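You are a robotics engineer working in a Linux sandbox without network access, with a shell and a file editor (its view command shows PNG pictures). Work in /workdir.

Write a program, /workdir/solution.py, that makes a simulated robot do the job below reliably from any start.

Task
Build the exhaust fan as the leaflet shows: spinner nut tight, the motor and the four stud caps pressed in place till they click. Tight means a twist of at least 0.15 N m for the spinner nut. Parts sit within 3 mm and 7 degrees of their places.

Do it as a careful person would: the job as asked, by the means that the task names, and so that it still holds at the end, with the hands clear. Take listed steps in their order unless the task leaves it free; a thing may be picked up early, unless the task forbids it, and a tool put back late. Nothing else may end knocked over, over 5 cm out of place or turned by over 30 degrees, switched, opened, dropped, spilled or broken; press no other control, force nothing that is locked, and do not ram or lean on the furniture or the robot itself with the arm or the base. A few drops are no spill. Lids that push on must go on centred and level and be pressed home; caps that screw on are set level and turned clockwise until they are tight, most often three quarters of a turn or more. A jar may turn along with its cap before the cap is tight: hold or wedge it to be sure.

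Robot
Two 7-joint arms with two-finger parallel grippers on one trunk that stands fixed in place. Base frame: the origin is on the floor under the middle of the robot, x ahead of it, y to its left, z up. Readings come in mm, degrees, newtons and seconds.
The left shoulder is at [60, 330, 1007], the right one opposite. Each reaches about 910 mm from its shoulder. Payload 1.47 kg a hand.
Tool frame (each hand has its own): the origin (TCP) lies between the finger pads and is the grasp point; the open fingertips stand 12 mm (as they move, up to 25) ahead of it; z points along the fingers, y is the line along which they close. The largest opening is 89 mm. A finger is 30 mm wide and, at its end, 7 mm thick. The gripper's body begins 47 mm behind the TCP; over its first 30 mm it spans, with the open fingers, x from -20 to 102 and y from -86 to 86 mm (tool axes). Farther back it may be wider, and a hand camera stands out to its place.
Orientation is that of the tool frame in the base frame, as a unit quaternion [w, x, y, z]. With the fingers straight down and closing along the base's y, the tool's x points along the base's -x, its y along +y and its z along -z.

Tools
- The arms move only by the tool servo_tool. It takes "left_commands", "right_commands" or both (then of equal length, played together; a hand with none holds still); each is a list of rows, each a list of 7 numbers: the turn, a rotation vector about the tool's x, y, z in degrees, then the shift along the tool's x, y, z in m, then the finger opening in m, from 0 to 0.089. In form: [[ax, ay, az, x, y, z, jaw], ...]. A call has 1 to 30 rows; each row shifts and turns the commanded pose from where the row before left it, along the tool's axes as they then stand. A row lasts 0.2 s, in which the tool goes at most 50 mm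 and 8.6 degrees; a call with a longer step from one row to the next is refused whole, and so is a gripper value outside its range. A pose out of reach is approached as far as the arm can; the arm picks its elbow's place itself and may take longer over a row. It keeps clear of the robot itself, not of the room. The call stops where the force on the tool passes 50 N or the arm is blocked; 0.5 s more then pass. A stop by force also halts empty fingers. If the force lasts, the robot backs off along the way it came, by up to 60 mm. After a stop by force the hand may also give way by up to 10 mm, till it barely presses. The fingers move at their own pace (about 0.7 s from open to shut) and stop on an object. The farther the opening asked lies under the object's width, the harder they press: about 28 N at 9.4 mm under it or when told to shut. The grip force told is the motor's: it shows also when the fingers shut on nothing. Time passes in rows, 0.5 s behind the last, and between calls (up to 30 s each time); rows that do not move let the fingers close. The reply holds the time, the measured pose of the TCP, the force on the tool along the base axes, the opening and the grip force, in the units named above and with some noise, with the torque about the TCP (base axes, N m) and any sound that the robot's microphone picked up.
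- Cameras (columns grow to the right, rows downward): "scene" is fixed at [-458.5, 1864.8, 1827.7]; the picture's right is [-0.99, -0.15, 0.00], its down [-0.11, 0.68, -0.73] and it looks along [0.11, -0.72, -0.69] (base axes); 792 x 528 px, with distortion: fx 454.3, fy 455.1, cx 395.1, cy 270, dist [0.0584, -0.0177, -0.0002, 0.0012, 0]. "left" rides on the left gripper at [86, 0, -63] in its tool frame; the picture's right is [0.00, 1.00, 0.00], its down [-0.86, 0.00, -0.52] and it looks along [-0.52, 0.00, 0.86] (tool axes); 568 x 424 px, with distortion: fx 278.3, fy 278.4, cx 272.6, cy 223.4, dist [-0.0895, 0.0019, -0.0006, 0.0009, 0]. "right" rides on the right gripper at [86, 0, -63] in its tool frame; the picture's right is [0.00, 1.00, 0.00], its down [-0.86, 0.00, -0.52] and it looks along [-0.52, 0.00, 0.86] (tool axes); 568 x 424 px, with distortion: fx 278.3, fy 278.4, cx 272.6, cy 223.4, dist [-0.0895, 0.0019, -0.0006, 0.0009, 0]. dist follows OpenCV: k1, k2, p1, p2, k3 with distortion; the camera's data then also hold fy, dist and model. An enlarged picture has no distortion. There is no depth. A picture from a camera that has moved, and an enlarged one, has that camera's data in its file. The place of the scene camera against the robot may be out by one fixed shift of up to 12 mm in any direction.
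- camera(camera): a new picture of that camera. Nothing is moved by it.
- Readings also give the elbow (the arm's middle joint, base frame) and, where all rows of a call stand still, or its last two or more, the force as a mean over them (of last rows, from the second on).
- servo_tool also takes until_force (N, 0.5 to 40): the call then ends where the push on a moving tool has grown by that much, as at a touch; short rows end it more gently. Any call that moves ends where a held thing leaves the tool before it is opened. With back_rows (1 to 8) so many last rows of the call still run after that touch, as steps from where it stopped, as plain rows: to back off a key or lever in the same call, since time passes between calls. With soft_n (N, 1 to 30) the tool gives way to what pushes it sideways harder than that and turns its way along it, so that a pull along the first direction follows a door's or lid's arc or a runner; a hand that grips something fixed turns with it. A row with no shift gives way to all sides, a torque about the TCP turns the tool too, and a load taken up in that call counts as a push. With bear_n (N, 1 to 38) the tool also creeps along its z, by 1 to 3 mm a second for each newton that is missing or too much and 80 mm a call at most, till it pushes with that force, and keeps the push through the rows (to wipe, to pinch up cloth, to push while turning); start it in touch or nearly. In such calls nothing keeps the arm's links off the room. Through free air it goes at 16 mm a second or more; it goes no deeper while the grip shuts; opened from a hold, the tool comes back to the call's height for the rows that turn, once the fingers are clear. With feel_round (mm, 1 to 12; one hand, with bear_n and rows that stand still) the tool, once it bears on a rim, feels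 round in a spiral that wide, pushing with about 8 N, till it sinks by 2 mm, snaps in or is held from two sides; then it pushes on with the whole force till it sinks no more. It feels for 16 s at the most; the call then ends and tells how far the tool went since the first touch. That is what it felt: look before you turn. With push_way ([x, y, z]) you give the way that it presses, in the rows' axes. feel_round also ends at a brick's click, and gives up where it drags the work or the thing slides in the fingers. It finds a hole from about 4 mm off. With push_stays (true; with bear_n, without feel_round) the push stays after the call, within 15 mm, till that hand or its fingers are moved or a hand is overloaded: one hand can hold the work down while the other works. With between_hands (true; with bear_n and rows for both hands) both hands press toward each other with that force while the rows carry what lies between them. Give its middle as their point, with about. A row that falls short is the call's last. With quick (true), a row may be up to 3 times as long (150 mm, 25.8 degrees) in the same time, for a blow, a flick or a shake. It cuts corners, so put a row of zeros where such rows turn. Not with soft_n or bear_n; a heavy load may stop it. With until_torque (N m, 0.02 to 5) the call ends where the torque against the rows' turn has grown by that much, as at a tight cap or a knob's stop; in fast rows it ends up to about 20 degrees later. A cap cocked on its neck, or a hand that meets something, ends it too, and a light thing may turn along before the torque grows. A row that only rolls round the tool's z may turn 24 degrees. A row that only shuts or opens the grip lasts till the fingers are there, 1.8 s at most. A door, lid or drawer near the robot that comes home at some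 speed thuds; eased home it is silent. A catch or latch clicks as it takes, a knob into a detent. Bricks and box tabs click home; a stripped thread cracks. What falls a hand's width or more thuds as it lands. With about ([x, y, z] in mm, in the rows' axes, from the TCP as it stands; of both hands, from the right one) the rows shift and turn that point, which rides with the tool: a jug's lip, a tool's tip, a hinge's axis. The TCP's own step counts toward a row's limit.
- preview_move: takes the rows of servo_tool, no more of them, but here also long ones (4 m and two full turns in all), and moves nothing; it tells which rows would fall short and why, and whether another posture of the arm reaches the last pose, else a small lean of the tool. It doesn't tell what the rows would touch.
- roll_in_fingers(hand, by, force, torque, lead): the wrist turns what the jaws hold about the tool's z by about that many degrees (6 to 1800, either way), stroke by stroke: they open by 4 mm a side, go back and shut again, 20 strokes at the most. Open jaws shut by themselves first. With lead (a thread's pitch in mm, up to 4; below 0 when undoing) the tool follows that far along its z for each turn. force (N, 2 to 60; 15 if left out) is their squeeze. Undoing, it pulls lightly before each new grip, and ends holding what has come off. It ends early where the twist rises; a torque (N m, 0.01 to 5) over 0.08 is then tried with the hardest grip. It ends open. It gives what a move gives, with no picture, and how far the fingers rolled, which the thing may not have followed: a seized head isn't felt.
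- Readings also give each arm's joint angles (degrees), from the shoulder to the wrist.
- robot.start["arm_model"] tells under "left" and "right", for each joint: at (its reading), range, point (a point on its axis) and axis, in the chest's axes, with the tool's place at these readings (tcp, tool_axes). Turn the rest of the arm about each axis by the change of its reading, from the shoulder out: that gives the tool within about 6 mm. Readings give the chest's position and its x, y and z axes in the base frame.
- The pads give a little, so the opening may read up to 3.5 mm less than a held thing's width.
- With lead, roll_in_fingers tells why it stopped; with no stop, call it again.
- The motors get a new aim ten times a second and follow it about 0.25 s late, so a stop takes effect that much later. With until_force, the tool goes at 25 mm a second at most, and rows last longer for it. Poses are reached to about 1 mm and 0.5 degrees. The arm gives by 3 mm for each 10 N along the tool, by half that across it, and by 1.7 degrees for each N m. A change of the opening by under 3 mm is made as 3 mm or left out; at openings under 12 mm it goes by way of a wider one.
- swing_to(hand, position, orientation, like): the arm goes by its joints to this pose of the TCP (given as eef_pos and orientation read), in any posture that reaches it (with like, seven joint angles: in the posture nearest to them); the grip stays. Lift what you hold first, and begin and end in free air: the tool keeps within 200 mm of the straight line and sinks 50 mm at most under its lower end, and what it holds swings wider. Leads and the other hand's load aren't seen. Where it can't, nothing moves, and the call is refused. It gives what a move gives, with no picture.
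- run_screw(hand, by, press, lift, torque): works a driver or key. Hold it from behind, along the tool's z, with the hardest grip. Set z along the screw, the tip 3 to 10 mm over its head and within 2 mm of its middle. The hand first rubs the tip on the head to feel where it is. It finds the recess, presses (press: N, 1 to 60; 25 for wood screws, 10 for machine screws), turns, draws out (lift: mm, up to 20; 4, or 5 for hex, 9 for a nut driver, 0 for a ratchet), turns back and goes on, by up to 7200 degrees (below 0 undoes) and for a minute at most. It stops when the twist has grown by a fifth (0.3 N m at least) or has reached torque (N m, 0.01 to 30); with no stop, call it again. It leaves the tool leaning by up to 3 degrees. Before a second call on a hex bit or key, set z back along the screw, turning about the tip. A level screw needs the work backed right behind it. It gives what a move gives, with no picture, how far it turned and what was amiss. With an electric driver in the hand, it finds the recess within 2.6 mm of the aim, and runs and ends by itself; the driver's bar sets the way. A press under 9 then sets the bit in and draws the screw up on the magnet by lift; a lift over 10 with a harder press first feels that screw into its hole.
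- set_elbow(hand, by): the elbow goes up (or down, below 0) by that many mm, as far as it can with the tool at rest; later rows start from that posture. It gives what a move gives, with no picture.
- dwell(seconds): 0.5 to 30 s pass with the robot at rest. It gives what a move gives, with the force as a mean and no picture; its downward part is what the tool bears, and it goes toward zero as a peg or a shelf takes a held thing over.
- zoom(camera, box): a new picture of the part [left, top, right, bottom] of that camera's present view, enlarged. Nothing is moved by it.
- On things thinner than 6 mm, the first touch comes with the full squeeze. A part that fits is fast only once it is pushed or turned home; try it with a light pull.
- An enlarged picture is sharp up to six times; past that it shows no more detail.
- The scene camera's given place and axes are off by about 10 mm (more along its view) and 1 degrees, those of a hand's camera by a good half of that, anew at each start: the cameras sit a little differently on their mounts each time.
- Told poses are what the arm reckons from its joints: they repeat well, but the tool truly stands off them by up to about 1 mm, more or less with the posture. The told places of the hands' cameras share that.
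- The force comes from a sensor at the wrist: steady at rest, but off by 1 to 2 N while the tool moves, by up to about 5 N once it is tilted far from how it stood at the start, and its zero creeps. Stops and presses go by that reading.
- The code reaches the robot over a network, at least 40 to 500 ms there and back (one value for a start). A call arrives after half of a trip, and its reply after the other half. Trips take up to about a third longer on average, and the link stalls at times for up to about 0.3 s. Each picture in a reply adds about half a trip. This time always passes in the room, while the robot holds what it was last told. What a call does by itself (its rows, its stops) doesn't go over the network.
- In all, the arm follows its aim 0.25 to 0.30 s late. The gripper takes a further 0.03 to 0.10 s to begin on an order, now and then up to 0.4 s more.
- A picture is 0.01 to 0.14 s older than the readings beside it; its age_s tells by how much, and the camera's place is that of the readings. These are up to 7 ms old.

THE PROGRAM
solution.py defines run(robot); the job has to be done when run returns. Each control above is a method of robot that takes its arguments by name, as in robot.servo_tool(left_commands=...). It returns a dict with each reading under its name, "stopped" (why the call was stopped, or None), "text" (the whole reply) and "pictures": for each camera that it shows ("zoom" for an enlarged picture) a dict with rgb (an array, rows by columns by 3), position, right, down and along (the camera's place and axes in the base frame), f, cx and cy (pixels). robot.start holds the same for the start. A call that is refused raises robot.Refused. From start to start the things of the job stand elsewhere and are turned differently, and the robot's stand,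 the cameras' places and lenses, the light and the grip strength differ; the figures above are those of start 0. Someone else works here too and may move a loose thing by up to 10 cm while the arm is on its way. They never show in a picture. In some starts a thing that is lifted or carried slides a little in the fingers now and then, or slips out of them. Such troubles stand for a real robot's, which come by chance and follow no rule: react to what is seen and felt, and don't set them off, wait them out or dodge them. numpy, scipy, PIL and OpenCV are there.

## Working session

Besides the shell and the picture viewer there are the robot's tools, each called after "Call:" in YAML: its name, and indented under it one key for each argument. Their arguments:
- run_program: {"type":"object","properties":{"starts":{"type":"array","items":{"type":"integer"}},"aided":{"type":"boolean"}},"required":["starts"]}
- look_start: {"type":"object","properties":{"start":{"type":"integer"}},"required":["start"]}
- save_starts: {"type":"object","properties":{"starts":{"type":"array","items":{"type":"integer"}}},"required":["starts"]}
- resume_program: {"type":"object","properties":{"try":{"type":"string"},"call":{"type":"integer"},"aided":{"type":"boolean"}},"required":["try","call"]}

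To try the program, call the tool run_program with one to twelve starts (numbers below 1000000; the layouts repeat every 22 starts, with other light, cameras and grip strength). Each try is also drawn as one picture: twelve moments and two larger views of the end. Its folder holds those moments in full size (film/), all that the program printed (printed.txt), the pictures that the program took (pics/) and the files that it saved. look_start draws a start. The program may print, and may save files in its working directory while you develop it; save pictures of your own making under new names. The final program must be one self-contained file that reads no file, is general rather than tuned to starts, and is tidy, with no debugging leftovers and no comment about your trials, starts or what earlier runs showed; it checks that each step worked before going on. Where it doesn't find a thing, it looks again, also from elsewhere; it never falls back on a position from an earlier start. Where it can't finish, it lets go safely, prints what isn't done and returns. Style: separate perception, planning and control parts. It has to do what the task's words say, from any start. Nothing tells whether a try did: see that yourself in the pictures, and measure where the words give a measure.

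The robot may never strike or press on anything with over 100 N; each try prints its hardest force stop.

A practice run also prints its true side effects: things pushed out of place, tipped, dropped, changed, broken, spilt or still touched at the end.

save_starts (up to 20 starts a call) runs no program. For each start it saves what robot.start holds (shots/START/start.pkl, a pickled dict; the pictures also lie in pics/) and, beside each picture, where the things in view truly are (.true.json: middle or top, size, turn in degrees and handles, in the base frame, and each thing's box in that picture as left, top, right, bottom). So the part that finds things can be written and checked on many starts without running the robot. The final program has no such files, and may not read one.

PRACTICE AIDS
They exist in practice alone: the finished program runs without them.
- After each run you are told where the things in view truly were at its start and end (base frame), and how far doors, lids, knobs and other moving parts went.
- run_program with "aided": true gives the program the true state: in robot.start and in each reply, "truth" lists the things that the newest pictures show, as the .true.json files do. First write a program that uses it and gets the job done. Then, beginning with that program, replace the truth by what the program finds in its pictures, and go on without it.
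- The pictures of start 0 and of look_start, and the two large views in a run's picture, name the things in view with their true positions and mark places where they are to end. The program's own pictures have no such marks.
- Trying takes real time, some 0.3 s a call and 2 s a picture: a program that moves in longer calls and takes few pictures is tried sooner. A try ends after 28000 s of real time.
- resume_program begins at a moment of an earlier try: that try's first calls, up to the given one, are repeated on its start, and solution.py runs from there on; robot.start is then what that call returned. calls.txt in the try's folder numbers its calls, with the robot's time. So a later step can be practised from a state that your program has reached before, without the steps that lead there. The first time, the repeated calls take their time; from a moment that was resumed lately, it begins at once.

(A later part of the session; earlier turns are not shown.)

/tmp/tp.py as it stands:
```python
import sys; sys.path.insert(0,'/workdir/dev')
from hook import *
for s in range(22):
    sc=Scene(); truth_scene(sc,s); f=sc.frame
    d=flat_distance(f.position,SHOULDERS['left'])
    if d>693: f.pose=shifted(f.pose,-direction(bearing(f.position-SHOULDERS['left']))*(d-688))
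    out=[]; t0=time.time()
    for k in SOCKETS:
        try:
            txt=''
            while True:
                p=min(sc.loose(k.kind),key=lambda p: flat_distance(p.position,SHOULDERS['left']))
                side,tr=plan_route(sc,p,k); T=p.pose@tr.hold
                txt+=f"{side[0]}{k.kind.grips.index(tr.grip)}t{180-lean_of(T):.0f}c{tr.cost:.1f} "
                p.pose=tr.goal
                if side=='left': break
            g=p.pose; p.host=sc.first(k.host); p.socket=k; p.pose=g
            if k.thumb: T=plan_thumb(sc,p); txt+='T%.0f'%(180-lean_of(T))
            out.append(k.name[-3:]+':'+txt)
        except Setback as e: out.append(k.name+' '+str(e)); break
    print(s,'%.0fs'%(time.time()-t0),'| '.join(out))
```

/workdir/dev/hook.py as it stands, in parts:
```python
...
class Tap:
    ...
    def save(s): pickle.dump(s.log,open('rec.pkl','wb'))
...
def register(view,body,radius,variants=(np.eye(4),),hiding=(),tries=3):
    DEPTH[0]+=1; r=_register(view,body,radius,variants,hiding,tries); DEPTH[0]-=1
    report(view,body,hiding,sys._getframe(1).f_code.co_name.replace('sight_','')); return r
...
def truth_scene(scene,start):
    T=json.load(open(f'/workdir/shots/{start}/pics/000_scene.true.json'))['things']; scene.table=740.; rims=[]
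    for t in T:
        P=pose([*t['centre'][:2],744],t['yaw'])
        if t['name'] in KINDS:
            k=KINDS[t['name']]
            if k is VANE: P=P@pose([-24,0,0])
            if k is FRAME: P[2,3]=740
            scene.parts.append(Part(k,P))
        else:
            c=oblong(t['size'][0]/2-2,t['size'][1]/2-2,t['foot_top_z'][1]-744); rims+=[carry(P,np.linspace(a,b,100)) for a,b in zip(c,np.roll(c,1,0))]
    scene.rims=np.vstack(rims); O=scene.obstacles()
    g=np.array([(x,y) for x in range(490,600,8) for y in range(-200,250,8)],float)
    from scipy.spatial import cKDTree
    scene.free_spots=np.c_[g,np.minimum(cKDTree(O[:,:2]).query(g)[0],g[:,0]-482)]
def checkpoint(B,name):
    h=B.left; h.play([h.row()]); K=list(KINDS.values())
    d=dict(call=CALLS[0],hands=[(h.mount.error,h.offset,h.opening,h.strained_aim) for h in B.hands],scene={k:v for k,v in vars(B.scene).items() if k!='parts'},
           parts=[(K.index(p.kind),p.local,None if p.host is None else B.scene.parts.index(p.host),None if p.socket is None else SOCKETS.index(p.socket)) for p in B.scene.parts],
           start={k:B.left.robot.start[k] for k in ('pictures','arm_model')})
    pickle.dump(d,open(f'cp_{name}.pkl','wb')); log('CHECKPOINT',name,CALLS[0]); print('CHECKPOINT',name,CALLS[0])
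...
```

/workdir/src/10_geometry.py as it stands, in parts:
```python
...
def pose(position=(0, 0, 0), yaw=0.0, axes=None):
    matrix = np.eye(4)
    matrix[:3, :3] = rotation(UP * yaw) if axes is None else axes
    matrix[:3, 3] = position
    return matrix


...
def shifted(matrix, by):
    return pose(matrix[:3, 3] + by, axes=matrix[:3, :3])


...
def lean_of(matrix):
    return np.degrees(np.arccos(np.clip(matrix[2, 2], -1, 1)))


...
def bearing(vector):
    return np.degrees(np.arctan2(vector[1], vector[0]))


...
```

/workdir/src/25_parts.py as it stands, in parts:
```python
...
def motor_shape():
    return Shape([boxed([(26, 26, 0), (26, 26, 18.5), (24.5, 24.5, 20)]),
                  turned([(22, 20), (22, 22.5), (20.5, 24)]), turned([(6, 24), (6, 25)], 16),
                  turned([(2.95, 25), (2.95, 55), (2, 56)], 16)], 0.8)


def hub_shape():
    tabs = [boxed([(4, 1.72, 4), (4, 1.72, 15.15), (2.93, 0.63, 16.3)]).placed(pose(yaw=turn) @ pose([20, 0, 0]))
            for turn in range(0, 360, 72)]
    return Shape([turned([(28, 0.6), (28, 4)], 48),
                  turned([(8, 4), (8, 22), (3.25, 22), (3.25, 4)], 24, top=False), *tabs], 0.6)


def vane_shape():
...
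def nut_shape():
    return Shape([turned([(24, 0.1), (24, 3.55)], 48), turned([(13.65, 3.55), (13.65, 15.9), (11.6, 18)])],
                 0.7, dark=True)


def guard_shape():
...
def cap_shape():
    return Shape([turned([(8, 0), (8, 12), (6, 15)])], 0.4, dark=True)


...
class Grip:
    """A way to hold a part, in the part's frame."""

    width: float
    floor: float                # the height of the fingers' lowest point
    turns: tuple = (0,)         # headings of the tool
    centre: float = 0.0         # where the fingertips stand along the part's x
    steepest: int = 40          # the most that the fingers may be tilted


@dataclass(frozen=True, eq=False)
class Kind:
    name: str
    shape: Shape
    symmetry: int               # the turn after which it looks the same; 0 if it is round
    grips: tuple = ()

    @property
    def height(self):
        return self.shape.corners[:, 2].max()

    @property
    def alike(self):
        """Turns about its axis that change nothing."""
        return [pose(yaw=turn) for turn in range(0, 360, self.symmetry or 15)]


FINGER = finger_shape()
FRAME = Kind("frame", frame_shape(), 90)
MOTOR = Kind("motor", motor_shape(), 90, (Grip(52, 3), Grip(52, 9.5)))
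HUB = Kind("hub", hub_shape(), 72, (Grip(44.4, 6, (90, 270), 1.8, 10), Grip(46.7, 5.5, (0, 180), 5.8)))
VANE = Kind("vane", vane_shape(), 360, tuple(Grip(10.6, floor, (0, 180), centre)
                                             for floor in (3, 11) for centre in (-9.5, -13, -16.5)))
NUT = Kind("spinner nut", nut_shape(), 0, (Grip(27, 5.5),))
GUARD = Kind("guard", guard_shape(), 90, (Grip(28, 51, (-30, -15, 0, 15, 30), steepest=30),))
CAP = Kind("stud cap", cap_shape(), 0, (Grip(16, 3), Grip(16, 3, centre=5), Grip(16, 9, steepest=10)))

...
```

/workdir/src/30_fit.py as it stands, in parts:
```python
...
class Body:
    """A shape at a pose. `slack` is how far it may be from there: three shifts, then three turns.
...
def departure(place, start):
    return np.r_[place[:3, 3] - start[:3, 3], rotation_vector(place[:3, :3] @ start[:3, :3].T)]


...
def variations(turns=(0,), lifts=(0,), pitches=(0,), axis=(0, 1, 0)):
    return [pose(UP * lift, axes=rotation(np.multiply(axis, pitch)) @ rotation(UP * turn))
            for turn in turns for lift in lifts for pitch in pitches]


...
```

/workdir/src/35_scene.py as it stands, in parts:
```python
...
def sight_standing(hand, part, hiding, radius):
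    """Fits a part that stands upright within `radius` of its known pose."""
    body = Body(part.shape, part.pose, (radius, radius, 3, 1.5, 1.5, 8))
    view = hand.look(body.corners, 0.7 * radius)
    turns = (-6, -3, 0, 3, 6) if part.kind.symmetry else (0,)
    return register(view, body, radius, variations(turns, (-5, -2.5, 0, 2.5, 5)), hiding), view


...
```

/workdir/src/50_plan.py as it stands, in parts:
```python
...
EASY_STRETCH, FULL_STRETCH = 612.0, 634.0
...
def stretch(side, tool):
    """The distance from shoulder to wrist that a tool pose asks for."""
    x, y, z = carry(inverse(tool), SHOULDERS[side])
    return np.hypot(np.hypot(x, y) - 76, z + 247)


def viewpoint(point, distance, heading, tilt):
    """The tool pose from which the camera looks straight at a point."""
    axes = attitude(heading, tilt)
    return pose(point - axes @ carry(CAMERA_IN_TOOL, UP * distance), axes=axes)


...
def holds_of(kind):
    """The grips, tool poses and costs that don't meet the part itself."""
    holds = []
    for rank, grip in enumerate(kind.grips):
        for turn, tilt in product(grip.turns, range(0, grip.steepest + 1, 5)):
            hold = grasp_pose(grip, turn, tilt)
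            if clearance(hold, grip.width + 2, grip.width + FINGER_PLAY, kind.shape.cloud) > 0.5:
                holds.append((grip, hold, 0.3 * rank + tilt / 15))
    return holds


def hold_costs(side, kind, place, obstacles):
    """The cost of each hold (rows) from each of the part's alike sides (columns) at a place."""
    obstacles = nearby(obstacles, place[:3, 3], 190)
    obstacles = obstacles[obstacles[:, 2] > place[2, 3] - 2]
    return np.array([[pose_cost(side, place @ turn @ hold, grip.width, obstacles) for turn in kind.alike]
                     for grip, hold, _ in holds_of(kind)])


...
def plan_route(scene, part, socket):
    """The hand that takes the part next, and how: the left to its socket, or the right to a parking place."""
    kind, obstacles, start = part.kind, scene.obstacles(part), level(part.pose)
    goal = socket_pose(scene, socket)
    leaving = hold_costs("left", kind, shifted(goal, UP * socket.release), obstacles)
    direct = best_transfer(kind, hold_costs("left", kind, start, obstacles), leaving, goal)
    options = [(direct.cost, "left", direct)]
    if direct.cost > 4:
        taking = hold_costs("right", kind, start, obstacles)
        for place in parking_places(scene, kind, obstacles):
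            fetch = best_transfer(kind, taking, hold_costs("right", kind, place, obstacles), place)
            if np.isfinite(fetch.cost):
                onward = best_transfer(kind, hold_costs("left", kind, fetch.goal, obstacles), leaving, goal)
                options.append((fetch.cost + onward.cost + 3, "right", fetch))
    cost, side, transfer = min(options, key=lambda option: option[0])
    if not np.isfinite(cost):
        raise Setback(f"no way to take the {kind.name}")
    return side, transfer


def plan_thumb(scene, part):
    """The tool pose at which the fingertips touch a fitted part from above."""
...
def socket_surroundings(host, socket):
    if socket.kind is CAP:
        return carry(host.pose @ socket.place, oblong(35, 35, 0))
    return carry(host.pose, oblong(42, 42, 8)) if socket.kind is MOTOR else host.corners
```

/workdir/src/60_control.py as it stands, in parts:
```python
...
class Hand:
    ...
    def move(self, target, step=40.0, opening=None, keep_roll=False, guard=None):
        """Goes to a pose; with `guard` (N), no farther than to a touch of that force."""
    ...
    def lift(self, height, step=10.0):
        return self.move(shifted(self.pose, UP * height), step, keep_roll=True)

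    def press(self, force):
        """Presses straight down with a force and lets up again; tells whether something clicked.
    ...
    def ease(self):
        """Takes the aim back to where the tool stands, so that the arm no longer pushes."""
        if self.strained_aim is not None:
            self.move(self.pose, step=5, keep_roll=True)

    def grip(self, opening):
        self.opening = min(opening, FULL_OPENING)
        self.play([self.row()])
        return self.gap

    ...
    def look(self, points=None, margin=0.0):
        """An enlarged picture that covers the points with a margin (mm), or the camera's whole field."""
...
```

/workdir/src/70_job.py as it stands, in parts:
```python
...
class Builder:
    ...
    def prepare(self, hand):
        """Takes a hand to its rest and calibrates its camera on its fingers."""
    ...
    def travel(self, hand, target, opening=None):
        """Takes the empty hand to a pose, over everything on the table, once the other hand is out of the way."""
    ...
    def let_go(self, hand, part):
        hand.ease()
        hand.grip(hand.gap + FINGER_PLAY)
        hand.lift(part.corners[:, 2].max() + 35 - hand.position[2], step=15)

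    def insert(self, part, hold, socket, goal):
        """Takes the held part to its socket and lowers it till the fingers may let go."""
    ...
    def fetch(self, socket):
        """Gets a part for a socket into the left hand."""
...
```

```bash
cd /workdir; python3 - <<'E'
p='/workdir/dev/hook.py'; s=open(p).read()
s=s.replace("""T=json.load(open(f'/workdir/shots/{start}/pics/000_scene.true.json'))['things']; scene""","""T=list({(t['name'],*t['centre']):t for f in glob.glob(f'/workdir/shots/{start}/pics/*.true.json') for t in json.load(open(f))['things']}.values()); scene""")
open(p,'w').write(s)
p='/workdir/src/25_parts.py'; s=open(p).read()
a=s.index('@dataclass(frozen=True, eq=False)\nclass Socket')
s=s[:a]+'''@dataclass(frozen=True, eq=False)
class Socket:
    """Where a part goes on its host; heights count from the part's final place."""

    name: str
    kind: Kind
    host: Kind
    place: np.ndarray
    entry: float                # where the part first meets its host
    release: float              # where the fingers let go
    steepest: int               # the most that the fingers may be tilted there
    thumb: Grip = None          # where the fingertips press the part home
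    clicks: bool = False


SOCKETS = [
    Socket("motor", MOTOR, FRAME, pose(UP * 4), 8, 1.2, 10, Grip(16, 24, steepest=10), clicks=True),
    Socket("hub", HUB, MOTOR, pose(UP * 25), 31, 0, 10),
    *(Socket(f"vane {k + 1}", VANE, HUB, pose(yaw=72 * k) @ pose([20, 0, 4]), 12.3, 7.5, 0,
             Grip(0, 18, (0, 180), 4, 0)) for k in range(5)),
    Socket("spinner nut", NUT, HUB, pose(UP * 22), 9, 8, 0),
    Socket("guard", GUARD, FRAME, pose(UP * 26), 18, 0, 30),
    *(Socket(f"stud cap {k + 1}", CAP, FRAME, pose(yaw=90 * k) @ pose([77, 77, 27.5]), 11.5, 1.2, 40,
             Grip(0, 15, steepest=35), clicks=True) for k in range(4)),
]
'''
open(p,'w').write(s)
p='/workdir/src/50_plan.py'; s=open(p).read()
s=s.replace('''    leaving = hold_costs("left", kind, shifted(goal, UP * socket.release), obstacles)
''','''    leaving = hold_costs("left", kind, shifted(goal, UP * socket.release), obstacles)
    leaving[[180 - lean_of(hold) > socket.steepest + 1 for _, hold, _ in holds_of(kind)]] = np.inf
''')
s=s.replace("holds.append((grip, hold, 0.3 * rank + tilt / 15))","holds.append((grip, hold, grip.flaw + tilt / 15))").replace("for rank, grip in enumerate(kind.grips):","for grip in kind.grips:")
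s=s.replace("    if direct.cost > 4:\n","    if direct.cost > 5:\n").replace("onward.cost + 3","onward.cost + 2")
open(p,'w').write(s)
p='/workdir/src/25_parts.py'; s=open(p).read()
s=s.replace("    steepest: int = 40          # the most that the fingers may be tilted\n","    steepest: int = 40          # the most that the fingers may be tilted\n    flaw: float = 0.0           # how much less sure it is than the part's best grip\n")
a=s.index('MOTOR = Kind'); b=s.index('@dataclass(frozen=True, eq=False)\nclass Socket')
s=s[:a]+'''MOTOR = Kind("motor", motor_shape(), 90, (Grip(52, 3), Grip(52, 8, flaw=0.5)))
HUB = Kind("hub", hub_shape(), 72, (Grip(44.4, 5.5, (90, 270), 1.8, 10), Grip(46.7, 5.5, (0, 180), 5.8, flaw=0.7)))
VANE = Kind("vane", vane_shape(), 360, tuple(Grip(10.6, floor, (0, 180), centre, flaw=floor / 8 - (centre + 9.5) / 3)
                                             for floor in (3, 11) for centre in (-9.5, -13, -16.5)))
NUT = Kind("spinner nut", nut_shape(), 0, (Grip(27, 5),))
GUARD = Kind("guard", guard_shape(), 90, (Grip(28, 50.5, (-30, -15, 0, 15, 30), steepest=30),))
CAP = Kind("stud cap", cap_shape(), 0, (Grip(16, 2.5), Grip(16, 2.5, centre=5, flaw=0.2)))


'''+s[b:]
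open(p,'w').write(s)
E
cd /tmp; python3 - <<'E'
import glob,json
for s in range(24):
    T=list({(t['name'],*t['centre']):t for f in glob.glob(f'/workdir/shots/{s}/pics/*.true.json') for t in json.load(open(f))['things']}.values()); print(s,len(T),end='; ')
E
grep -c . /workdir/runs/010_start1/printed.txt; ls /workdir/runs/010_start1 /workdir/shots/1 /workdir/shots/1/pics
```

```text
0 16; 1 14; 2 15; 3 14; 4 14; 5 14; 6 15; 7 15; 8 15; 9 16; 10 15; 11 15; 12 14; 13 15; 14 16; 15 16; 16 16; 17 16; 18 16; 19 14; 20 16; 21 16; 22 16; 23 16; 16
/workdir/runs/010_start1:
calls.txt
film
film.png
pics
printed.txt
rec.pkl
solution.py

/workdir/shots/1:
pics
start.pkl

/workdir/shots/1/pics:
000_left.json
000_left.png
000_left.true.json
000_right.json
000_right.png
000_right.true.json
000_scene.json
000_scene.png
000_scene.true.json
```

```bash
cd /workdir; python3 - <<'E'
import glob,json
for s in range(22):
    T=list({(t['name'],*t['centre']):t for f in glob.glob(f'/workdir/shots/{s}/pics/*.true.json') for t in json.load(open(f))['things']}.values())
    n=[t['name'] for t in T]; print(s,[k for k in ('vane tray','guard tray') if k not in n],end='; ')
p='/workdir/dev/hook.py'; s=open(p).read()
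s=s.replace("scene.rims=np.vstack(rims)","scene.rims=np.vstack([np.zeros((0,3))]+rims)"); open(p,'w').write(s)
E
cd /tmp; timeout 550 python3 /tmp/tp.py
```

```text
0 []; 1 ['vane tray', 'guard tray']; 2 ['vane tray']; 3 ['vane tray', 'guard tray']; 4 ['vane tray', 'guard tray']; 5 ['vane tray', 'guard tray']; 6 ['vane tray']; 7 ['vane tray']; 8 ['guard tray']; 9 []; 10 ['guard tray']; 11 ['vane tray']; 12 ['vane tray', 'guard tray']; 13 ['guard tray']; 14 []; 15 []; 16 []; 17 []; 18 []; 19 ['vane tray', 'guard tray']; 20 []; 21 []; 0 5s tor:r0t20c1.5 l1t0c2.0 T0| hub:r0t10c0.7 l0t0c0.0 | e 1:l3t0c4.0 T0| e 2:r0t0c0.9 l3t0c4.1 T0| e 3:r0t0c0.9 l3t0c3.9 T0| e 4:r0t0c0.8 l3t0c3.3 T0| e 5:r0t10c1.6 l3t0c3.4 T0| nut:r0t0c0.0 l0t0c0.0 | ard:l0t0c0.1 | p 1:l1t25c2.5 T25| p 2:l1t15c1.9 T15| p 3:l0t0c0.0 T0| p 4:l0t0c0.3 T0
1 4s tor:r0t25c1.8 l1t0c2.3 T0| hub:r1t15c1.7 l0t5c0.4 | e 1:l3t0c4.7 T0| e 2:r0t0c1.0 l3t0c4.9 T0| e 3:r0t0c1.0 l3t0c4.8 T0| e 4:r0t25c2.5 l3t0c3.5 T0| e 5:r0t0c0.9 l3t0c3.3 T0| nut:r0t0c0.0 l0t0c0.8 | ard:l0t5c0.3 | p 1:l1t30c2.9 T25| p 2:l1t20c2.6 T20| p 3:l0t0c0.1 T0| p 4:l0t0c0.2 T0
2 5s tor:r0t15c1.1 l1t0c2.2 T0| hub:r0t10c0.7 l0t0c0.3 | e 1:l3t0c5.0 T0| e 2:r0t0c1.0 l3t0c4.7 T0| e 3:r0t0c0.9 l3t0c4.5 T0| e 4:r0t0c1.1 l3t0c3.3 T0| e 5:r0t0c0.9 l3t0c3.4 T0| nut:r0t0c0.0 l0t0c0.5 | ard:l0t5c0.4 | p 1:l1t30c2.8 T30| p 2:l1t15c2.0 T10| p 3:l0t0c0.0 T0| p 4:l0t0c0.4 T0
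3 6s tor:r0t20c1.5 l1t0c2.3 T0| hub:r0t10c1.3 l0t5c0.4 | e 1:l3t0c6.4 T0| e 2:r0t0c1.0 l3t0c4.8 T0| e 3:r0t0c1.1 l3t0c4.7 T0| e 4:r0t15c1.9 l3t0c3.3 T0| e 5:r0t0c0.9 l3t0c3.4 T0| nut:r0t0c0.0 l0t0c0.7 | ard:l0t5c0.4 | p 1:l1t30c2.9 T30| p 2:l1t20c2.3 T15| p 3:l0t0c0.0 T0| p 4:l0t0c0.3 T0
4 3s tor:r0t25c1.8 l1t0c2.0 T0| hub:r1t15c1.7 l0t0c0.0 | e 1:l3t0c3.8 T0| e 2:l3t0c4.0 T0| e 3:l4t0c6.6 T0| e 4:r0t25c3.0 l3t0c3.4 T0| e 5:r0t0c1.0 l3t0c3.3 T0| nut:r0t0c0.2 l0t0c0.0 | ard:l0t5c0.3 | p 1:l1t25c2.5 T25| p 2:l0t20c2.2 T15| p 3:l0t0c0.0 T0| p 4:l0t0c0.2 T0
5 6s tor:r0t20c1.5 l1t0c2.1 T0| hub:r0t10c0.8 l0t0c0.3 | e 1:l3t0c6.3 T0| e 2:r0t0c1.0 l3t0c4.7 T0| e 3:r0t0c1.0 l3t0c4.5 T0| e 4:r0t15c1.8 l3t0c3.4 T0| e 5:r0t0c0.9 l3t0c3.4 T0| nut:r0t0c0.0 l0t0c0.5 | ard:l0t5c0.4 | p 1:l1t30c2.9 T25| p 2:l1t20c2.3 T15| p 3:l0t0c0.0 T0| p 4:l0t0c0.3 T0
6 3s tor:r0t30c2.2 l1t0c2.1 T0| hub:r1t15c1.7 l0t0c0.4 | e 1:l3t0c4.5 T0| e 2:l3t0c5.8 T0| e 3:l3t0c6.0 T0| e 4:r0t0c0.8 l3t0c3.4 T0| e 5:r0t25c3.0 l3t0c3.3 T0| nut:r0t0c0.0 l0t0c0.5 | ard:l0t5c0.3 | p 1:l1t30c2.9 T25| p 2:l1t20c2.3 T20| p 3:l0t0c0.1 T0| p 4:l0t0c0.2 T0
7 6s tor:r0t25c1.8 l1t0c2.1 T0| hub:r1t15c1.7 l0t0c0.3 | e 1:r0t0c0.9 l3t0c4.5 T0| e 2:r0t0c1.0 l3t0c4.7 T0| e 3:r0t0c1.0 l3t0c4.5 T0| e 4:r0t20c2.5 l3t0c3.3 T0| e 5:r0t0c0.9 l3t0c3.4 T0| nut:r0t0c0.0 l0t0c0.5 | ard:l0t5c0.3 | p 1:l1t30c2.9 T30| p 2:l1t20c2.3 T15| p 3:l0t0c0.0 T0| p 4:l0t0c0.3 T0
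8 4s tor:r0t35c2.5 l1t0c2.0 T0| hub:r1t20c2.1 l0t0c0.0 | e 1:l3t0c3.9 T0| e 2:l4t0c6.3 T0| e 3:r0t5c1.4 l3t0c3.9 T0| e 4:r0t0c0.8 l3t0c3.6 T0| e 5:r3t40c4.9 l3t0c3.6 T0| nut:r0t5c0.3 l0t0c0.0 | ard:l0t5c0.4 | p 1:l0t20c2.3 T25| p 2:l1t15c1.8 T15| p 3:l0t0c0.0 T0| p 4:l0t0c0.3 T0
9 4s tor:r0t20c1.5 l1t0c2.1 T0| hub:r0t10c0.9 l0t0c0.3 | e 1:l3t0c4.5 T0| e 2:l4t0c7.4 T0| e 3:r0t0c1.0 l3t0c4.5 T0| e 4:r0t10c1.8 l3t0c3.3 T0| e 5:r0t0c0.9 l3t0c3.4 T0| nut:r0t0c0.0 l0t0c0.5 | ard:l0t5c0.4 | p 1:l1t30c2.9 T25| p 2:l1t20c2.3 T15| p 3:l0t0c0.0 T0| p 4:l0t0c0.3 T0
10 5s tor:r0t20c1.5 l1t0c2.1 T0| hub:r0t10c0.7 l0t0c0.3 | e 1:r0t0c0.8 l3t0c4.5 T0| e 2:r0t0c0.9 l3t0c4.7 T0| e 3:r0t0c0.9 l3t0c4.5 T0| e 4:r0t0c0.8 l3t0c3.4 T0| e 5:r0t10c1.5 l3t0c3.4 T0| nut:r0t0c0.0 l0t0c0.5 | ard:l0t5c0.4 | p 1:l1t30c2.9 T25| p 2:l1t20c2.3 T15| p 3:l0t0c0.0 T0| p 4:l0t0c0.3 T0
11 5s tor:r0t15c1.1 l1t0c2.1 T0| hub:r0t10c0.8 l0t0c0.3 | e 1:l3t0c4.7 T0| e 2:r0t0c1.0 l3t0c4.7 T0| e 3:r0t0c1.1 l3t0c4.6 T0| e 4:r0t0c1.7 l3t0c3.4 T0| e 5:r0t0c1.6 l3t0c3.3 T0| nut:r0t0c0.0 l0t0c0.5 | ard:l0t5c0.3 | p 1:l1t30c2.9 T25| p 2:l1t20c2.4 T20| p 3:l0t0c0.1 T0| p 4:l0t0c0.2 T0
12 4s tor:r0t25c1.8 l1t0c2.0 T0| hub:r1t15c1.7 l0t0c0.0 | e 1:l3t0c3.9 T0| e 2:l3t0c4.2 T0| e 3:l3t0c5.3 T0| e 4:r0t25c2.7 l3t0c3.4 T0| e 5:r0t0c0.9 l3t0c3.3 T0| nut:r0t0c0.0 l0t0c0.0 | ard:l0t0c0.0 | p 1:l0t20c1.9 T20| p 2:l1t15c1.8 T15| p 3:l0t0c0.0 T0| p 4:l0t0c0.2 T0
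13 6s tor:r0t15c1.1 l1t0c2.2 T0| hub:r0t10c0.7 l0t0c0.3 | e 1:l3t0c5.6 T0| e 2:r0t0c1.0 l3t0c4.7 T0| e 3:r0t0c0.9 l3t0c4.5 T0| e 4:r0t5c1.2 l3t0c3.3 T0| e 5:r0t0c0.9 l3t0c3.5 T0| nut:r0t0c0.0 l0t0c0.5 | ard:l0t5c0.4 | p 1:l1t30c2.8 T30| p 2:l1t15c1.9 T10| p 3:l0t0c0.0 T0| p 4:l0t0c0.4 T0
14 4s tor:r0t25c1.8 l1t0c2.1 T0| hub:r1t15c1.7 l0t0c0.3 | e 1:l3t0c4.5 T0| e 2:r0t0c1.0 l3t0c4.7 T0| e 3:r0t0c1.0 l3t0c4.6 T0| e 4:r0t25c2.6 l3t0c3.4 T0| e 5:r0t0c0.9 l3t0c3.3 T0| nut:r0t0c0.0 l0t0c0.5 | ard:l0t5c0.3 | p 1:l1t30c2.9 T25| p 2:l1t20c2.2 T20| p 3:l0t0c0.1 T0| p 4:l0t0c0.2 T0
15 6s tor:r0t20c1.5 l1t0c2.1 T0| hub:r0t10c0.9 l0t0c0.3 | e 1:l3t0c6.4 T0| e 2:r0t0c0.9 l3t0c4.7 T0| e 3:r0t0c0.9 l3t0c4.6 T0| e 4:r0t0c0.9 l3t0c3.3 T0| e 5:r0t15c1.8 l3t0c3.4 T0| nut:r0t0c0.0 l0t0c0.5 | ard:l0t5c0.4 | p 1:l1t30c2.8 T30| p 2:l1t15c2.0 T15| p 3:l0t0c0.0 T0| p 4:l0t0c0.4 T0
16 7s tor:r0t15c1.1 l1t0c2.2 T0| hub:r0t10c0.7 l0t0c0.3 | e 1:r0t0c1.0 l3t0c4.6 T0| e 2:r0t0c1.0 l3t0c4.7 T0| e 3:r0t0c1.1 l3t0c4.5 T0| e 4:r0t0c1.3 l3t0c3.3 T0| e 5:r0t0c1.4 l3t0c3.5 T0| nut:r0t0c0.0 l0t0c0.5 | ard:l0t5c0.4 | p 1:l1t30c2.8 T30| p 2:l1t10c1.9 T10| p 3:l0t0c0.0 T0| p 4:l0t0c0.4 T0
17 7s tor:r0t15c1.1 l1t0c2.2 T0| hub:r0t10c0.7 l0t0c0.3 | e 1:r0t0c1.0 l3t0c4.6 T0| e 2:r0t0c1.1 l3t0c4.7 T0| e 3:r0t0c1.3 l3t0c4.3 T0| e 4:r0t0c0.9 l3t0c3.9 T0| e 5:r0t0c1.4 l3t0c3.6 T0| nut:r0t0c0.0 l0t0c0.5 | ard:l0t5c0.4 | p 1:l1t30c2.8 T30| p 2:l1t15c2.0 T10| p 3:l0t0c0.0 T0| p 4:l0t0c0.4 T0
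18 6s tor:r0t15c1.1 l1t0c2.1 T0| hub:r0t10c1.3 l0t0c0.3 | e 1:l3t0c5.7 T0| e 2:r0t0c1.1 l3t0c4.7 T0| e 3:r0t0c1.2 l3t0c4.3 T0| e 4:r0t0c1.2 l3t0c3.3 T0| e 5:r0t0c1.1 l3t0c3.4 T0| nut:r0t0c0.0 l0t0c0.5 | ard:l0t5c0.4 | p 1:l1t30c2.8 T30| p 2:l1t15c2.1 T15| p 3:l0t0c0.0 T0| p 4:l0t0c0.4 T0
19 5s tor:r0t20c1.5 l1t0c2.0 T0| hub:r0t10c0.9 l0t0c0.1 | e 1:l3t0c4.0 T0| e 2:l4t0c6.9 T0| e 3:r0t0c1.0 l3t0c4.0 T0| e 4:r0t10c1.8 l3t0c3.4 T0| e 5:r0t0c0.9 l3t0c3.4 T0| nut:r0t0c0.0 l0t0c0.0 | ard:l0t0c0.2 | p 1:l1t25c2.5 T25| p 2:l1t15c2.1 T15| p 3:l0t0c0.0 T0| p 4:l0t0c0.3 T0
20 6s tor:r0t20c1.5 l1t0c2.1 T0| hub:r0t10c0.7 l0t0c0.2 | e 1:l3t0c5.7 T0| e 2:r0t0c1.0 l3t0c4.6 T0| e 3:r0t0c1.1 l3t0c4.4 T0| e 4:r0t10c1.5 l3t0c3.3 T0| e 5:r0t0c0.9 l3t0c3.4 T0| nut:r0t0c0.0 l0t0c0.5 | ard:l0t5c0.4 | p 1:l1t30c2.9 T25| p 2:l1t15c2.2 T15| p 3:l0t0c0.0 T0| p 4:l0t0c0.3 T0
21 7s tor:r0t15c1.1 l1t0c2.4 T5| hub:r0t10c0.7 l0t5c0.4 | e 1:l3t0c5.1 T0| e 2:r0t0c1.0 l3t0c5.0 T0| e 3:r0t0c1.1 l3t0c4.9 T0| e 4:r0t0c1.1 l3t0c3.4 T0| e 5:r0t0c1.0 l3t0c3.4 T0| nut:r0t0c0.0 l0t0c0.9 | ard:l0t5c0.3 | p 1:l1t30c2.9 T30| p 2:l1t20c2.3 T15| p 3:l0t0c0.0 T0| p 4:l0t0c0.3 T0
```

```bash
cd /workdir; cat >> src/70_job.py <<'E'

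    def press_home(self, part, forces):
        """Presses a part with the fingertips, harder each time, till it clicks."""
        hand, tool = self.left, plan_thumb(self.scene, part)
        self.travel(hand, shifted(tool, UP * 14), opening=part.socket.thumb.width)
        hand.move(shifted(tool, UP * 4), step=5, guard=5)
        clicked = any(hand.press(force) for force in forces)
        hand.ease()
        hand.lift(40)
        return clicked

    def inspect(self, part):
        """Looks at a fitted part and its host together; gives how far it is from its place."""
        hand, host = self.left, part.host
        target = host.pose @ part.socket.place
        self.travel(hand, inspection_pose(target[:3, 3]), opening=FULL_OPENING)
        others = self.scene.others(part, host)
        view = hand.look(np.vstack([socket_surroundings(host, part.socket), part.corners]), 6)
        base = Body(host.shape, host.pose, (3, 3, 1, 0.3, 0.3, 10 if host.kind is HUB else 1.5))
        register(view, base, 4, variations(range(-12, 13, 4) if host.kind is HUB else (0,)), [part, *others])
        host.pose = base.pose
        body = Body(part.shape, part.pose, (1, 1, 4, 2, 2, 5))
        register(view, body, 2, variations(lifts=(-7.5, -5, -2.5, 0, 2.5)), [host, *others])
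        part.pose = body.pose
        return departure(part.local, part.socket.place)
E
cat >> src/50_plan.py <<'E'


def inspection_pose(point):
    heading = bearing(point - SHOULDERS["left"])
    poses = [viewpoint(point, 170, heading, tilt) for tilt in range(0, 50, 5)]
    return next((tool for tool in poses if stretch("left", tool) < FULL_STRETCH - 6), poses[-1])
E
cat > solution.py <<'E'
import sys; sys.path.insert(0,'/workdir/dev')
from hook import *
def run(robot):
    tap=Tap(robot); B=Builder(tap)
    try:
        truth_scene(B.scene,0)
        for h in B.hands: B.prepare(h)
        f=B.scene.frame; B.travel(B.left,viewpoint(f.position,230,-20,20),89); b,_=sight_standing(B.left,f,[],12); f.pose=b.pose
        for k in SOCKETS[:7]:
            checkpoint(B,k.name.replace(' ',''))
            part,hold,goal=B.fetch(k)
            print(k.name,'height',B.insert(part,hold,k,goal))
            B.let_go(B.left,part)
            print(B.inspect(part).round(1))
            if k.thumb:
                print(B.press_home(part,(25,40) if k.clicks else (10,)))
                print(B.inspect(part).round(1))
        checkpoint(B,'nut')
    finally: tap.save()
E
```

```text
(no output)
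```

Call:
run_program:
  starts: [0]

```text
start 0: the program crashed; ended at 295 s after 164 calls; force stops 0; side effects: none; picture: runs/013_start0/film.png
truly, at the start (base frame, mm): exhaust fan frame middle [702.0, 104.0, 762.0], turned -87.0 degrees; blade hub middle [772.0, -217.0, 755.0], turned -99.0 degrees; orange fan vane middle [598.0, -91.0, 753.0], turned -99.0 degrees; orange fan vane middle [582.0, -190.0, 753.0], turned -99.0 degrees; orange fan vane middle [659.0, -101.0, 753.0], turned -99.0 degrees; orange fan vane middle [643.0, -200.0, 753.0], turned -99.0 degrees; orange fan vane middle [720.0, -111.0, 753.0], turned -99.0 degrees; wire guard middle [723.0, 374.0, 776.0], turned -90.0 degrees; square motor middle [789.0, -112.0, 772.0], turned -99.0 degrees; spinner nut middle [705.0, -206.0, 753.0], turned -99.0 degrees; stud cap middle [591.0, 449.0, 751.0], turned -90.0 degrees; stud cap middle [591.0, 399.0, 751.0], turned -90.0 degrees; stud cap middle [591.0, 349.0, 751.0], turned -90.0 degrees; stud cap middle [591.0, 299.0, 751.0], turned -90.0 degrees; vane tray middle [689.0, -155.0, 747.0], turned -99.0 degrees; guard tray middle [691.0, 374.0, 746.0], turned -90.0 degrees
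truly, at the end (base frame, mm): exhaust fan frame middle [702.0, 104.0, 762.0], turned -87.0 degrees; blade hub middle [702.0, 104.0, 780.0], turned -86.0 degrees; orange fan vane middle [705.0, 61.0, 780.0], turned -86.0 degrees; orange fan vane middle [539.0, 23.0, 747.0], turned -93.0 degrees; orange fan vane middle [659.0, -101.0, 753.0], turned -99.0 degrees; orange fan vane middle [643.0, -200.0, 753.0], turned -99.0 degrees; orange fan vane middle [720.0, -111.0, 753.0], turned -99.0 degrees; wire guard middle [723.0, 374.0, 776.0], turned -90.0 degrees; square motor middle [702.0, 104.0, 772.0], turned -87.0 degrees; spinner nut middle [705.0, -206.0, 753.0], turned -99.0 degrees; stud cap middle [591.0, 449.0, 751.0], turned -90.0 degrees; stud cap middle [591.0, 399.0, 751.0], turned -90.0 degrees; stud cap middle [591.0, 349.0, 751.0], turned -90.0 degrees; stud cap middle [591.0, 299.0, 751.0], turned -90.0 degrees; vane tray middle [689.0, -155.0, 747.0], turned -99.0 degrees; guard tray middle [691.0, 374.0, 746.0], turned -90.0 degrees
CHECKPOINT motor 21
motor height 1.1201949317205617
[-0.3  0.   1.4  0.1  0.1 -0.1]
True
[ 0.1  0.2  0.3  0.1  0.1 -0.1]
CHECKPOINT hub 71
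hub height 0.7082631131137305
[ 0.3  0.  -0.2 -0.1  0.  -0.2]
CHECKPOINT vane1 109
vane 1 height 7.514166557553722
[ 0.2 -0.  -0.  -0.1  2.6  0.7]
False
[-0.5 -0.1 -0.5  0.1  5.1 -0.1]
CHECKPOINT vane2 143
Traceback (most recent call last):
  File "solution.py", line 11, in run
    part,hold,goal=B.fetch(k)
                   ~~~~~~~^^^
  File "/tmp/built_1000.py", line 1191, in fetch
    return part, self.pick(self.left, part, transfer), transfer.goal
                 ~~~~~~~~~^^^^^^^^^^^^^^^^^^^^^^^^^^^
  File "/tmp/built_1000.py", line 1142, in pick
    raise Setback(f"the {kind.name} is not where it was")
lib.Setback: the vane is not where it was
```

```bash
cd /workdir/runs/013_start0; sed -e 's/stopped in row/STOP/; s/(left hand): the force on the tool changed by as much as was asked.*//' log.txt | sed -n '/CHECKPOINT motor/,$p' | grep -v "servo.*F \[-\?0\.., -\?0\.., -\?0\..\].* g [0-9.]* $" | cut -c1-190; cat > /workdir/dev/ov.py <<'E'
import sys,glob
from PIL import Image
d=sys.argv[1]; lo,hi=int(sys.argv[2]),int(sys.argv[3]); cols=int(sys.argv[4]) if len(sys.argv)>4 else 4; sc=float(sys.argv[5]) if len(sys.argv)>5 else .8
pat=sys.argv[6] if len(sys.argv)>6 else ''
F=[f for f in sorted(glob.glob(f'/workdir/runs/{d}*/o*.jpg')) if lo<=int(f.split('/')[-1][1:5])<=hi and pat in f]
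w,h=int(568*sc),int(424*sc); W=Image.new('RGB',(w*cols,h*((len(F)+cols-1)//cols)))
for k,f in enumerate(F): W.paste(Image.open(f).resize((w,h),Image.LANCZOS),(k%cols*w,k//cols*h))
W.save('/tmp/v.png'); print(len(F))
E
python3 /workdir/dev/ov.py 013 100 170 4 .75
```

```text
CHECKPOINT motor 21
       SEE standing motor 0.69 [789.68, -112.16, 744.46] yaw -99.2 lean 0.2 d [0.7, -0.2, 0.5, 0.1, 0.1, -0.2]
       SEE pick motor 0.51 [789.6, -112.16, 744.22] yaw -99.2 lean 0.2 d [0.6, -0.2, 0.2, 0.1, 0.1, -0.2]
  29   55.8 r servo 1  [782.7, -111.3, 774.0] h-9.2 t19.7 F [1.3, 0.0, 0.1] M [0.0, 0.02, 0.02] g 52.0 
  30   57.9 r servo 6  [782.4, -111.6, 828.1] h-9.2 t19.9 F [0.6, 0.1, -3.4] M [0.0, 0.08, -0.03] g 52.0 
  31   61.2 r servo12  [531.6, 23.7, 828.7] h-0.3 t20.3 F [0.2, -0.2, -3.0] M [0.03, 0.04, 0.01] g 52.0 
  32   63.1 r servo 5  [531.4, 24.2, 784.7] h0.0 t19.7 F [0.1, -0.4, -3.3] M [0.06, 0.01, 0.0] g 52.0 
       SEE held motor 0.82 [538.21, 24.97, 754.54] yaw -89.9 lean 0.2 d [-0.0, -0.6, -0.6, -0.0, -0.0, 0.0]
  34   65.7 r servo 4 {'until_force': 10} [530.8, 23.7, 770.0] h0.0 t19.7 F [-0.1, -0.2, -1.8] M [0.02, 0.05, 0.0] g 52.0 
       SEE standing motor 0.84 [535.42, 24.46, 739.74] yaw -89.7 lean 0.2 d [-2.2, -0.0, -0.1, -0.1, 0.2, 0.2]
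       SEE pick motor 0.60 [535.13, 24.43, 739.15] yaw -89.7 lean 0.4 d [-2.5, -0.0, -0.7, -0.1, 0.4, 0.2]
  44   86.2 l servo 1  [536.5, 22.2, 769.2] h0.5 t0.2 F [-1.0, 0.8, 0.3] M [-0.03, -0.05, 0.01] g 52.0 
  45   88.5 l servo 7  [536.1, 22.1, 833.0] h0.6 t0.2 F [0.4, -0.2, -2.9] M [0.04, 0.08, 0.01] g 52.0 
  46   90.9 l servo 7  [672.1, 101.4, 833.5] h3.1 t0.5 F [-0.1, -0.4, -2.8] M [0.05, -0.01, 0.01] g 52.0 
  47   92.4 l servo 3  [671.7, 102.6, 804.7] h3.1 t0.4 F [0.4, 0.1, -2.7] M [-0.01, 0.06, 0.01] g 52.0 
       SEE held motor 0.67 [671.07, 104.51, 773.76] yaw -86.9 lean 0.2 d [1.1, -0.8, 1.1, 0.2, -0.1, 0.1]
       SEE host frame 0.79 [700.31, 105.81, 739.31] yaw -87.1 lean 0.2 d [-0.2, 0.0, -0.4, -0.0, 0.0, 0.0]
  50   95.8 l servo 4  [700.5, 104.5, 794.9] h2.6 t0.7 F [0.2, -0.3, -3.1] M [0.04, 0.04, 0.01] g 52.0 
  51   97.1 l servo 2  [701.3, 102.9, 788.1] h3.1 t0.4 F [0.2, -0.2, -2.9] M [0.03, 0.04, 0.02] g 52.0 
  52   98.6 l servo 2  [700.9, 104.2, 784.2] h3.1 t0.7 F [0.1, -0.1, -2.9] M [0.01, 0.03, 0.0] g 52.0 
  53  100.3 l servo 4 {'until_force': 6} [700.6, 104.6, 775.1] h2.9 t0.4 F [0.1, -0.1, -2.8] M [0.02, 0.01, 0.01] g 52.0 
       SEE inspect frame 0.81 [700.18, 105.67, 739.41] yaw -87.0 lean 0.2 d [-0.1, -0.1, 0.1, 0.0, 0.1, 0.1]
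       SEE inspect motor 0.83 [700.23, 105.96, 744.78] yaw -87.1 lean 0.1 d [0.3, -0.3, 0.2, 0.1, 0.0, -0.0]
  64  119.1 l servo19 {'until_force': 25} [700.1, 104.9, 794.1] h3.1 t0.2 F [0.1, -0.4, 1.4] M [0.06, 0.02, 0.01] g 16.0 STOP 16 
  65  124.2 l servo29 {'until_force': 40} [700.1, 104.3, 793.3] h2.9 t0.5 F [0.5, -1.0, 2.3] M [-0.13, 0.03, 0.0] g 13.3 heard: snap | STOP 21 
       SEE inspect frame 0.79 [700.05, 105.57, 739.45] yaw -87.0 lean 0.2 d [-0.1, -0.1, 0.0, 0.0, 0.0, -0.0]
       SEE inspect motor 0.83 [700.29, 105.53, 743.73] yaw -87.2 lean 0.1 d [0.2, -0.3, -1.1, -0.0, -0.1, -0.0]
CHECKPOINT hub 71
       SEE standing hub 0.77 [772.66, -217.18, 743.09] yaw -99.2 lean 0.1 d [0.7, -0.2, -0.9, 0.0, 0.1, -0.2]
       SEE pick hub 0.75 [772.46, -217.23, 742.63] yaw -99.1 lean 0.2 d [0.5, -0.2, -1.4, -0.1, 0.2, -0.1]
  79  148.6 r servo 1  [767.7, -217.5, 773.7] h26.4 t9.8 F [-0.4, -0.2, 2.3] M [-0.02, -0.05, -0.02] g 44.4 
       SEE held hub 0.76 [530.47, 0.36, 755.83] yaw -90.6 lean 0.3 d [0.5, 0.1, 0.7, 0.5, -0.0, -0.4]
  84  159.2 r servo 5 {'until_force': 10} [525.0, -0.8, 769.8] h35.9 t9.9 F [-0.5, -0.3, 2.8] M [-0.05, -0.01, -0.01] g 44.4 
       SEE standing hub 0.73 [527.98, 0.93, 739.65] yaw -90.0 lean 0.2 d [-2.0, 0.9, 0.0, 0.0, 0.2, 0.1]
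       SEE pick hub 0.68 [527.89, 0.95, 739.23] yaw -90.0 lean 0.3 d [-2.1, 0.9, -0.4, -0.2, -0.2, 0.1]
       SEE held hub 0.69 [675.39, 122.06, 820.8] yaw -87.1 lean 0.4 d [0.5, 0.4, -0.2, 0.1, 0.3, 0.0]
       SEE host motor 0.76 [700.25, 105.62, 743.78] yaw -87.1 lean 0.1 d [-0.0, 0.1, 0.1, -0.0, 0.0, 0.1]
       SEE inspect motor 0.57 [700.09, 105.72, 743.59] yaw -87.1 lean 0.2 d [-0.2, 0.1, -0.2, 0.0, 0.1, -0.0]
       SEE inspect hub 0.78 [700.23, 105.47, 768.41] yaw -87.3 lean 0.3 d [0.0, -0.2, -0.9, -0.0, 0.3, -0.1]
CHECKPOINT vane1 109
       SEE standing vane 0.95 [599.98, -66.43, 743.98] yaw -99.1 lean 2.2 d [-1.8, 0.9, -0.0, 1.7, 1.3, -0.1]
       SEE pick vane 0.71 [600.1, -66.45, 743.58] yaw -98.9 lean 1.8 d [-1.7, 0.8, -0.4, 1.6, 0.8, 0.1]
       SEE held vane 0.88 [664.21, 83.98, 806.51] yaw -87.4 lean 1.8 d [-0.2, -0.4, -0.5, -1.3, -1.6, -0.3]
       SEE host hub 0.76 [700.12, 105.67, 768.52] yaw -87.3 lean 0.2 d [-0.1, 0.2, 0.1, 0.1, -0.1, 0.0]
       SEE inspect hub 0.62 [700.33, 105.67, 768.84] yaw -85.5 lean 0.2 d [0.2, -0.0, 0.3, 0.1, -0.0, 1.8]
       SEE inspect vane 0.72 [701.92, 85.5, 772.76] yaw -84.8 lean 2.8 d [-0.3, -1.0, -7.6, 2.8, 0.6, 0.3]
 137  245.4 l servo10 {'until_force': 10} [701.7, 80.3, 814.7] h-84.4 t0.5 F [-0.2, 0.1, 1.4] M [-0.01, 0.03, 0.01] g 0.0 STOP 9 
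       SEE inspect hub 0.63 [700.35, 105.63, 769.14] yaw -85.5 lean 0.3 d [0.0, -0.0, 0.3, 0.1, -0.0, -0.0]
       SEE inspect vane 0.89 [701.76, 86.17, 772.52] yaw -85.6 lean 5.3 d [-0.2, 0.7, -0.5, 2.4, 0.0, -0.8]
CHECKPOINT vane2 143
       SEE standing vane 0.82 [586.13, -167.22, 744.0] yaw -99.1 lean 2.8 d [0.4, -0.9, -0.0, 2.2, 1.7, -0.1]
       SEE pick vane 0.67 [586.12, -167.98, 742.93] yaw -99.2 lean 2.3 d [0.4, -1.7, -1.1, 1.9, 1.3, -0.2]
       SEE held vane 0.63 [537.03, 47.86, 756.47] yaw -89.1 lean 1.7 d [0.1, 0.7, 0.9, -0.1, -1.8, 0.9]
 156  280.6 r servo 5 {'until_force': 10} [537.4, 56.6, 766.4] h88.9 t1.9 F [0.2, 0.2, 1.3] M [-0.02, 0.01, -0.01] g 10.4 
 160  288.9 r servo13  [494.7, -223.8, 958.4] h23.9 t7.6 F [0.0, -0.3, 0.5] M [0.03, 0.0, 0.0] g 22.8 the right forearm leant on something, up to 30 N | stops so far: 1 | STOP 11 (right hand
 161  292.4 l servo13  [538.4, 54.5, 833.0] h269.8 t0.3 F [0.2, -0.2, 0.1] M [0.03, 0.04, 0.0] g 69.5 stops so far: 1
       SEE standing vane 0.52 [541.58, 46.64, 739.29] yaw -94.2 lean 0.5 d [3.4, -0.1, 0.3, -0.2, 0.4, -4.1]
 163  294.7 l servo 3  [543.4, 54.6, 788.3] h265.7 t0.3 F [0.3, -0.3, -0.2] M [0.04, 0.06, 0.0] g 21.9 stops so far: 1
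       SEE pick vane 0.47 [541.3, 46.83, 739.09] yaw -93.9 lean 0.7 d [3.1, 0.1, 0.1, 0.4, 0.6, -3.8]
15
```

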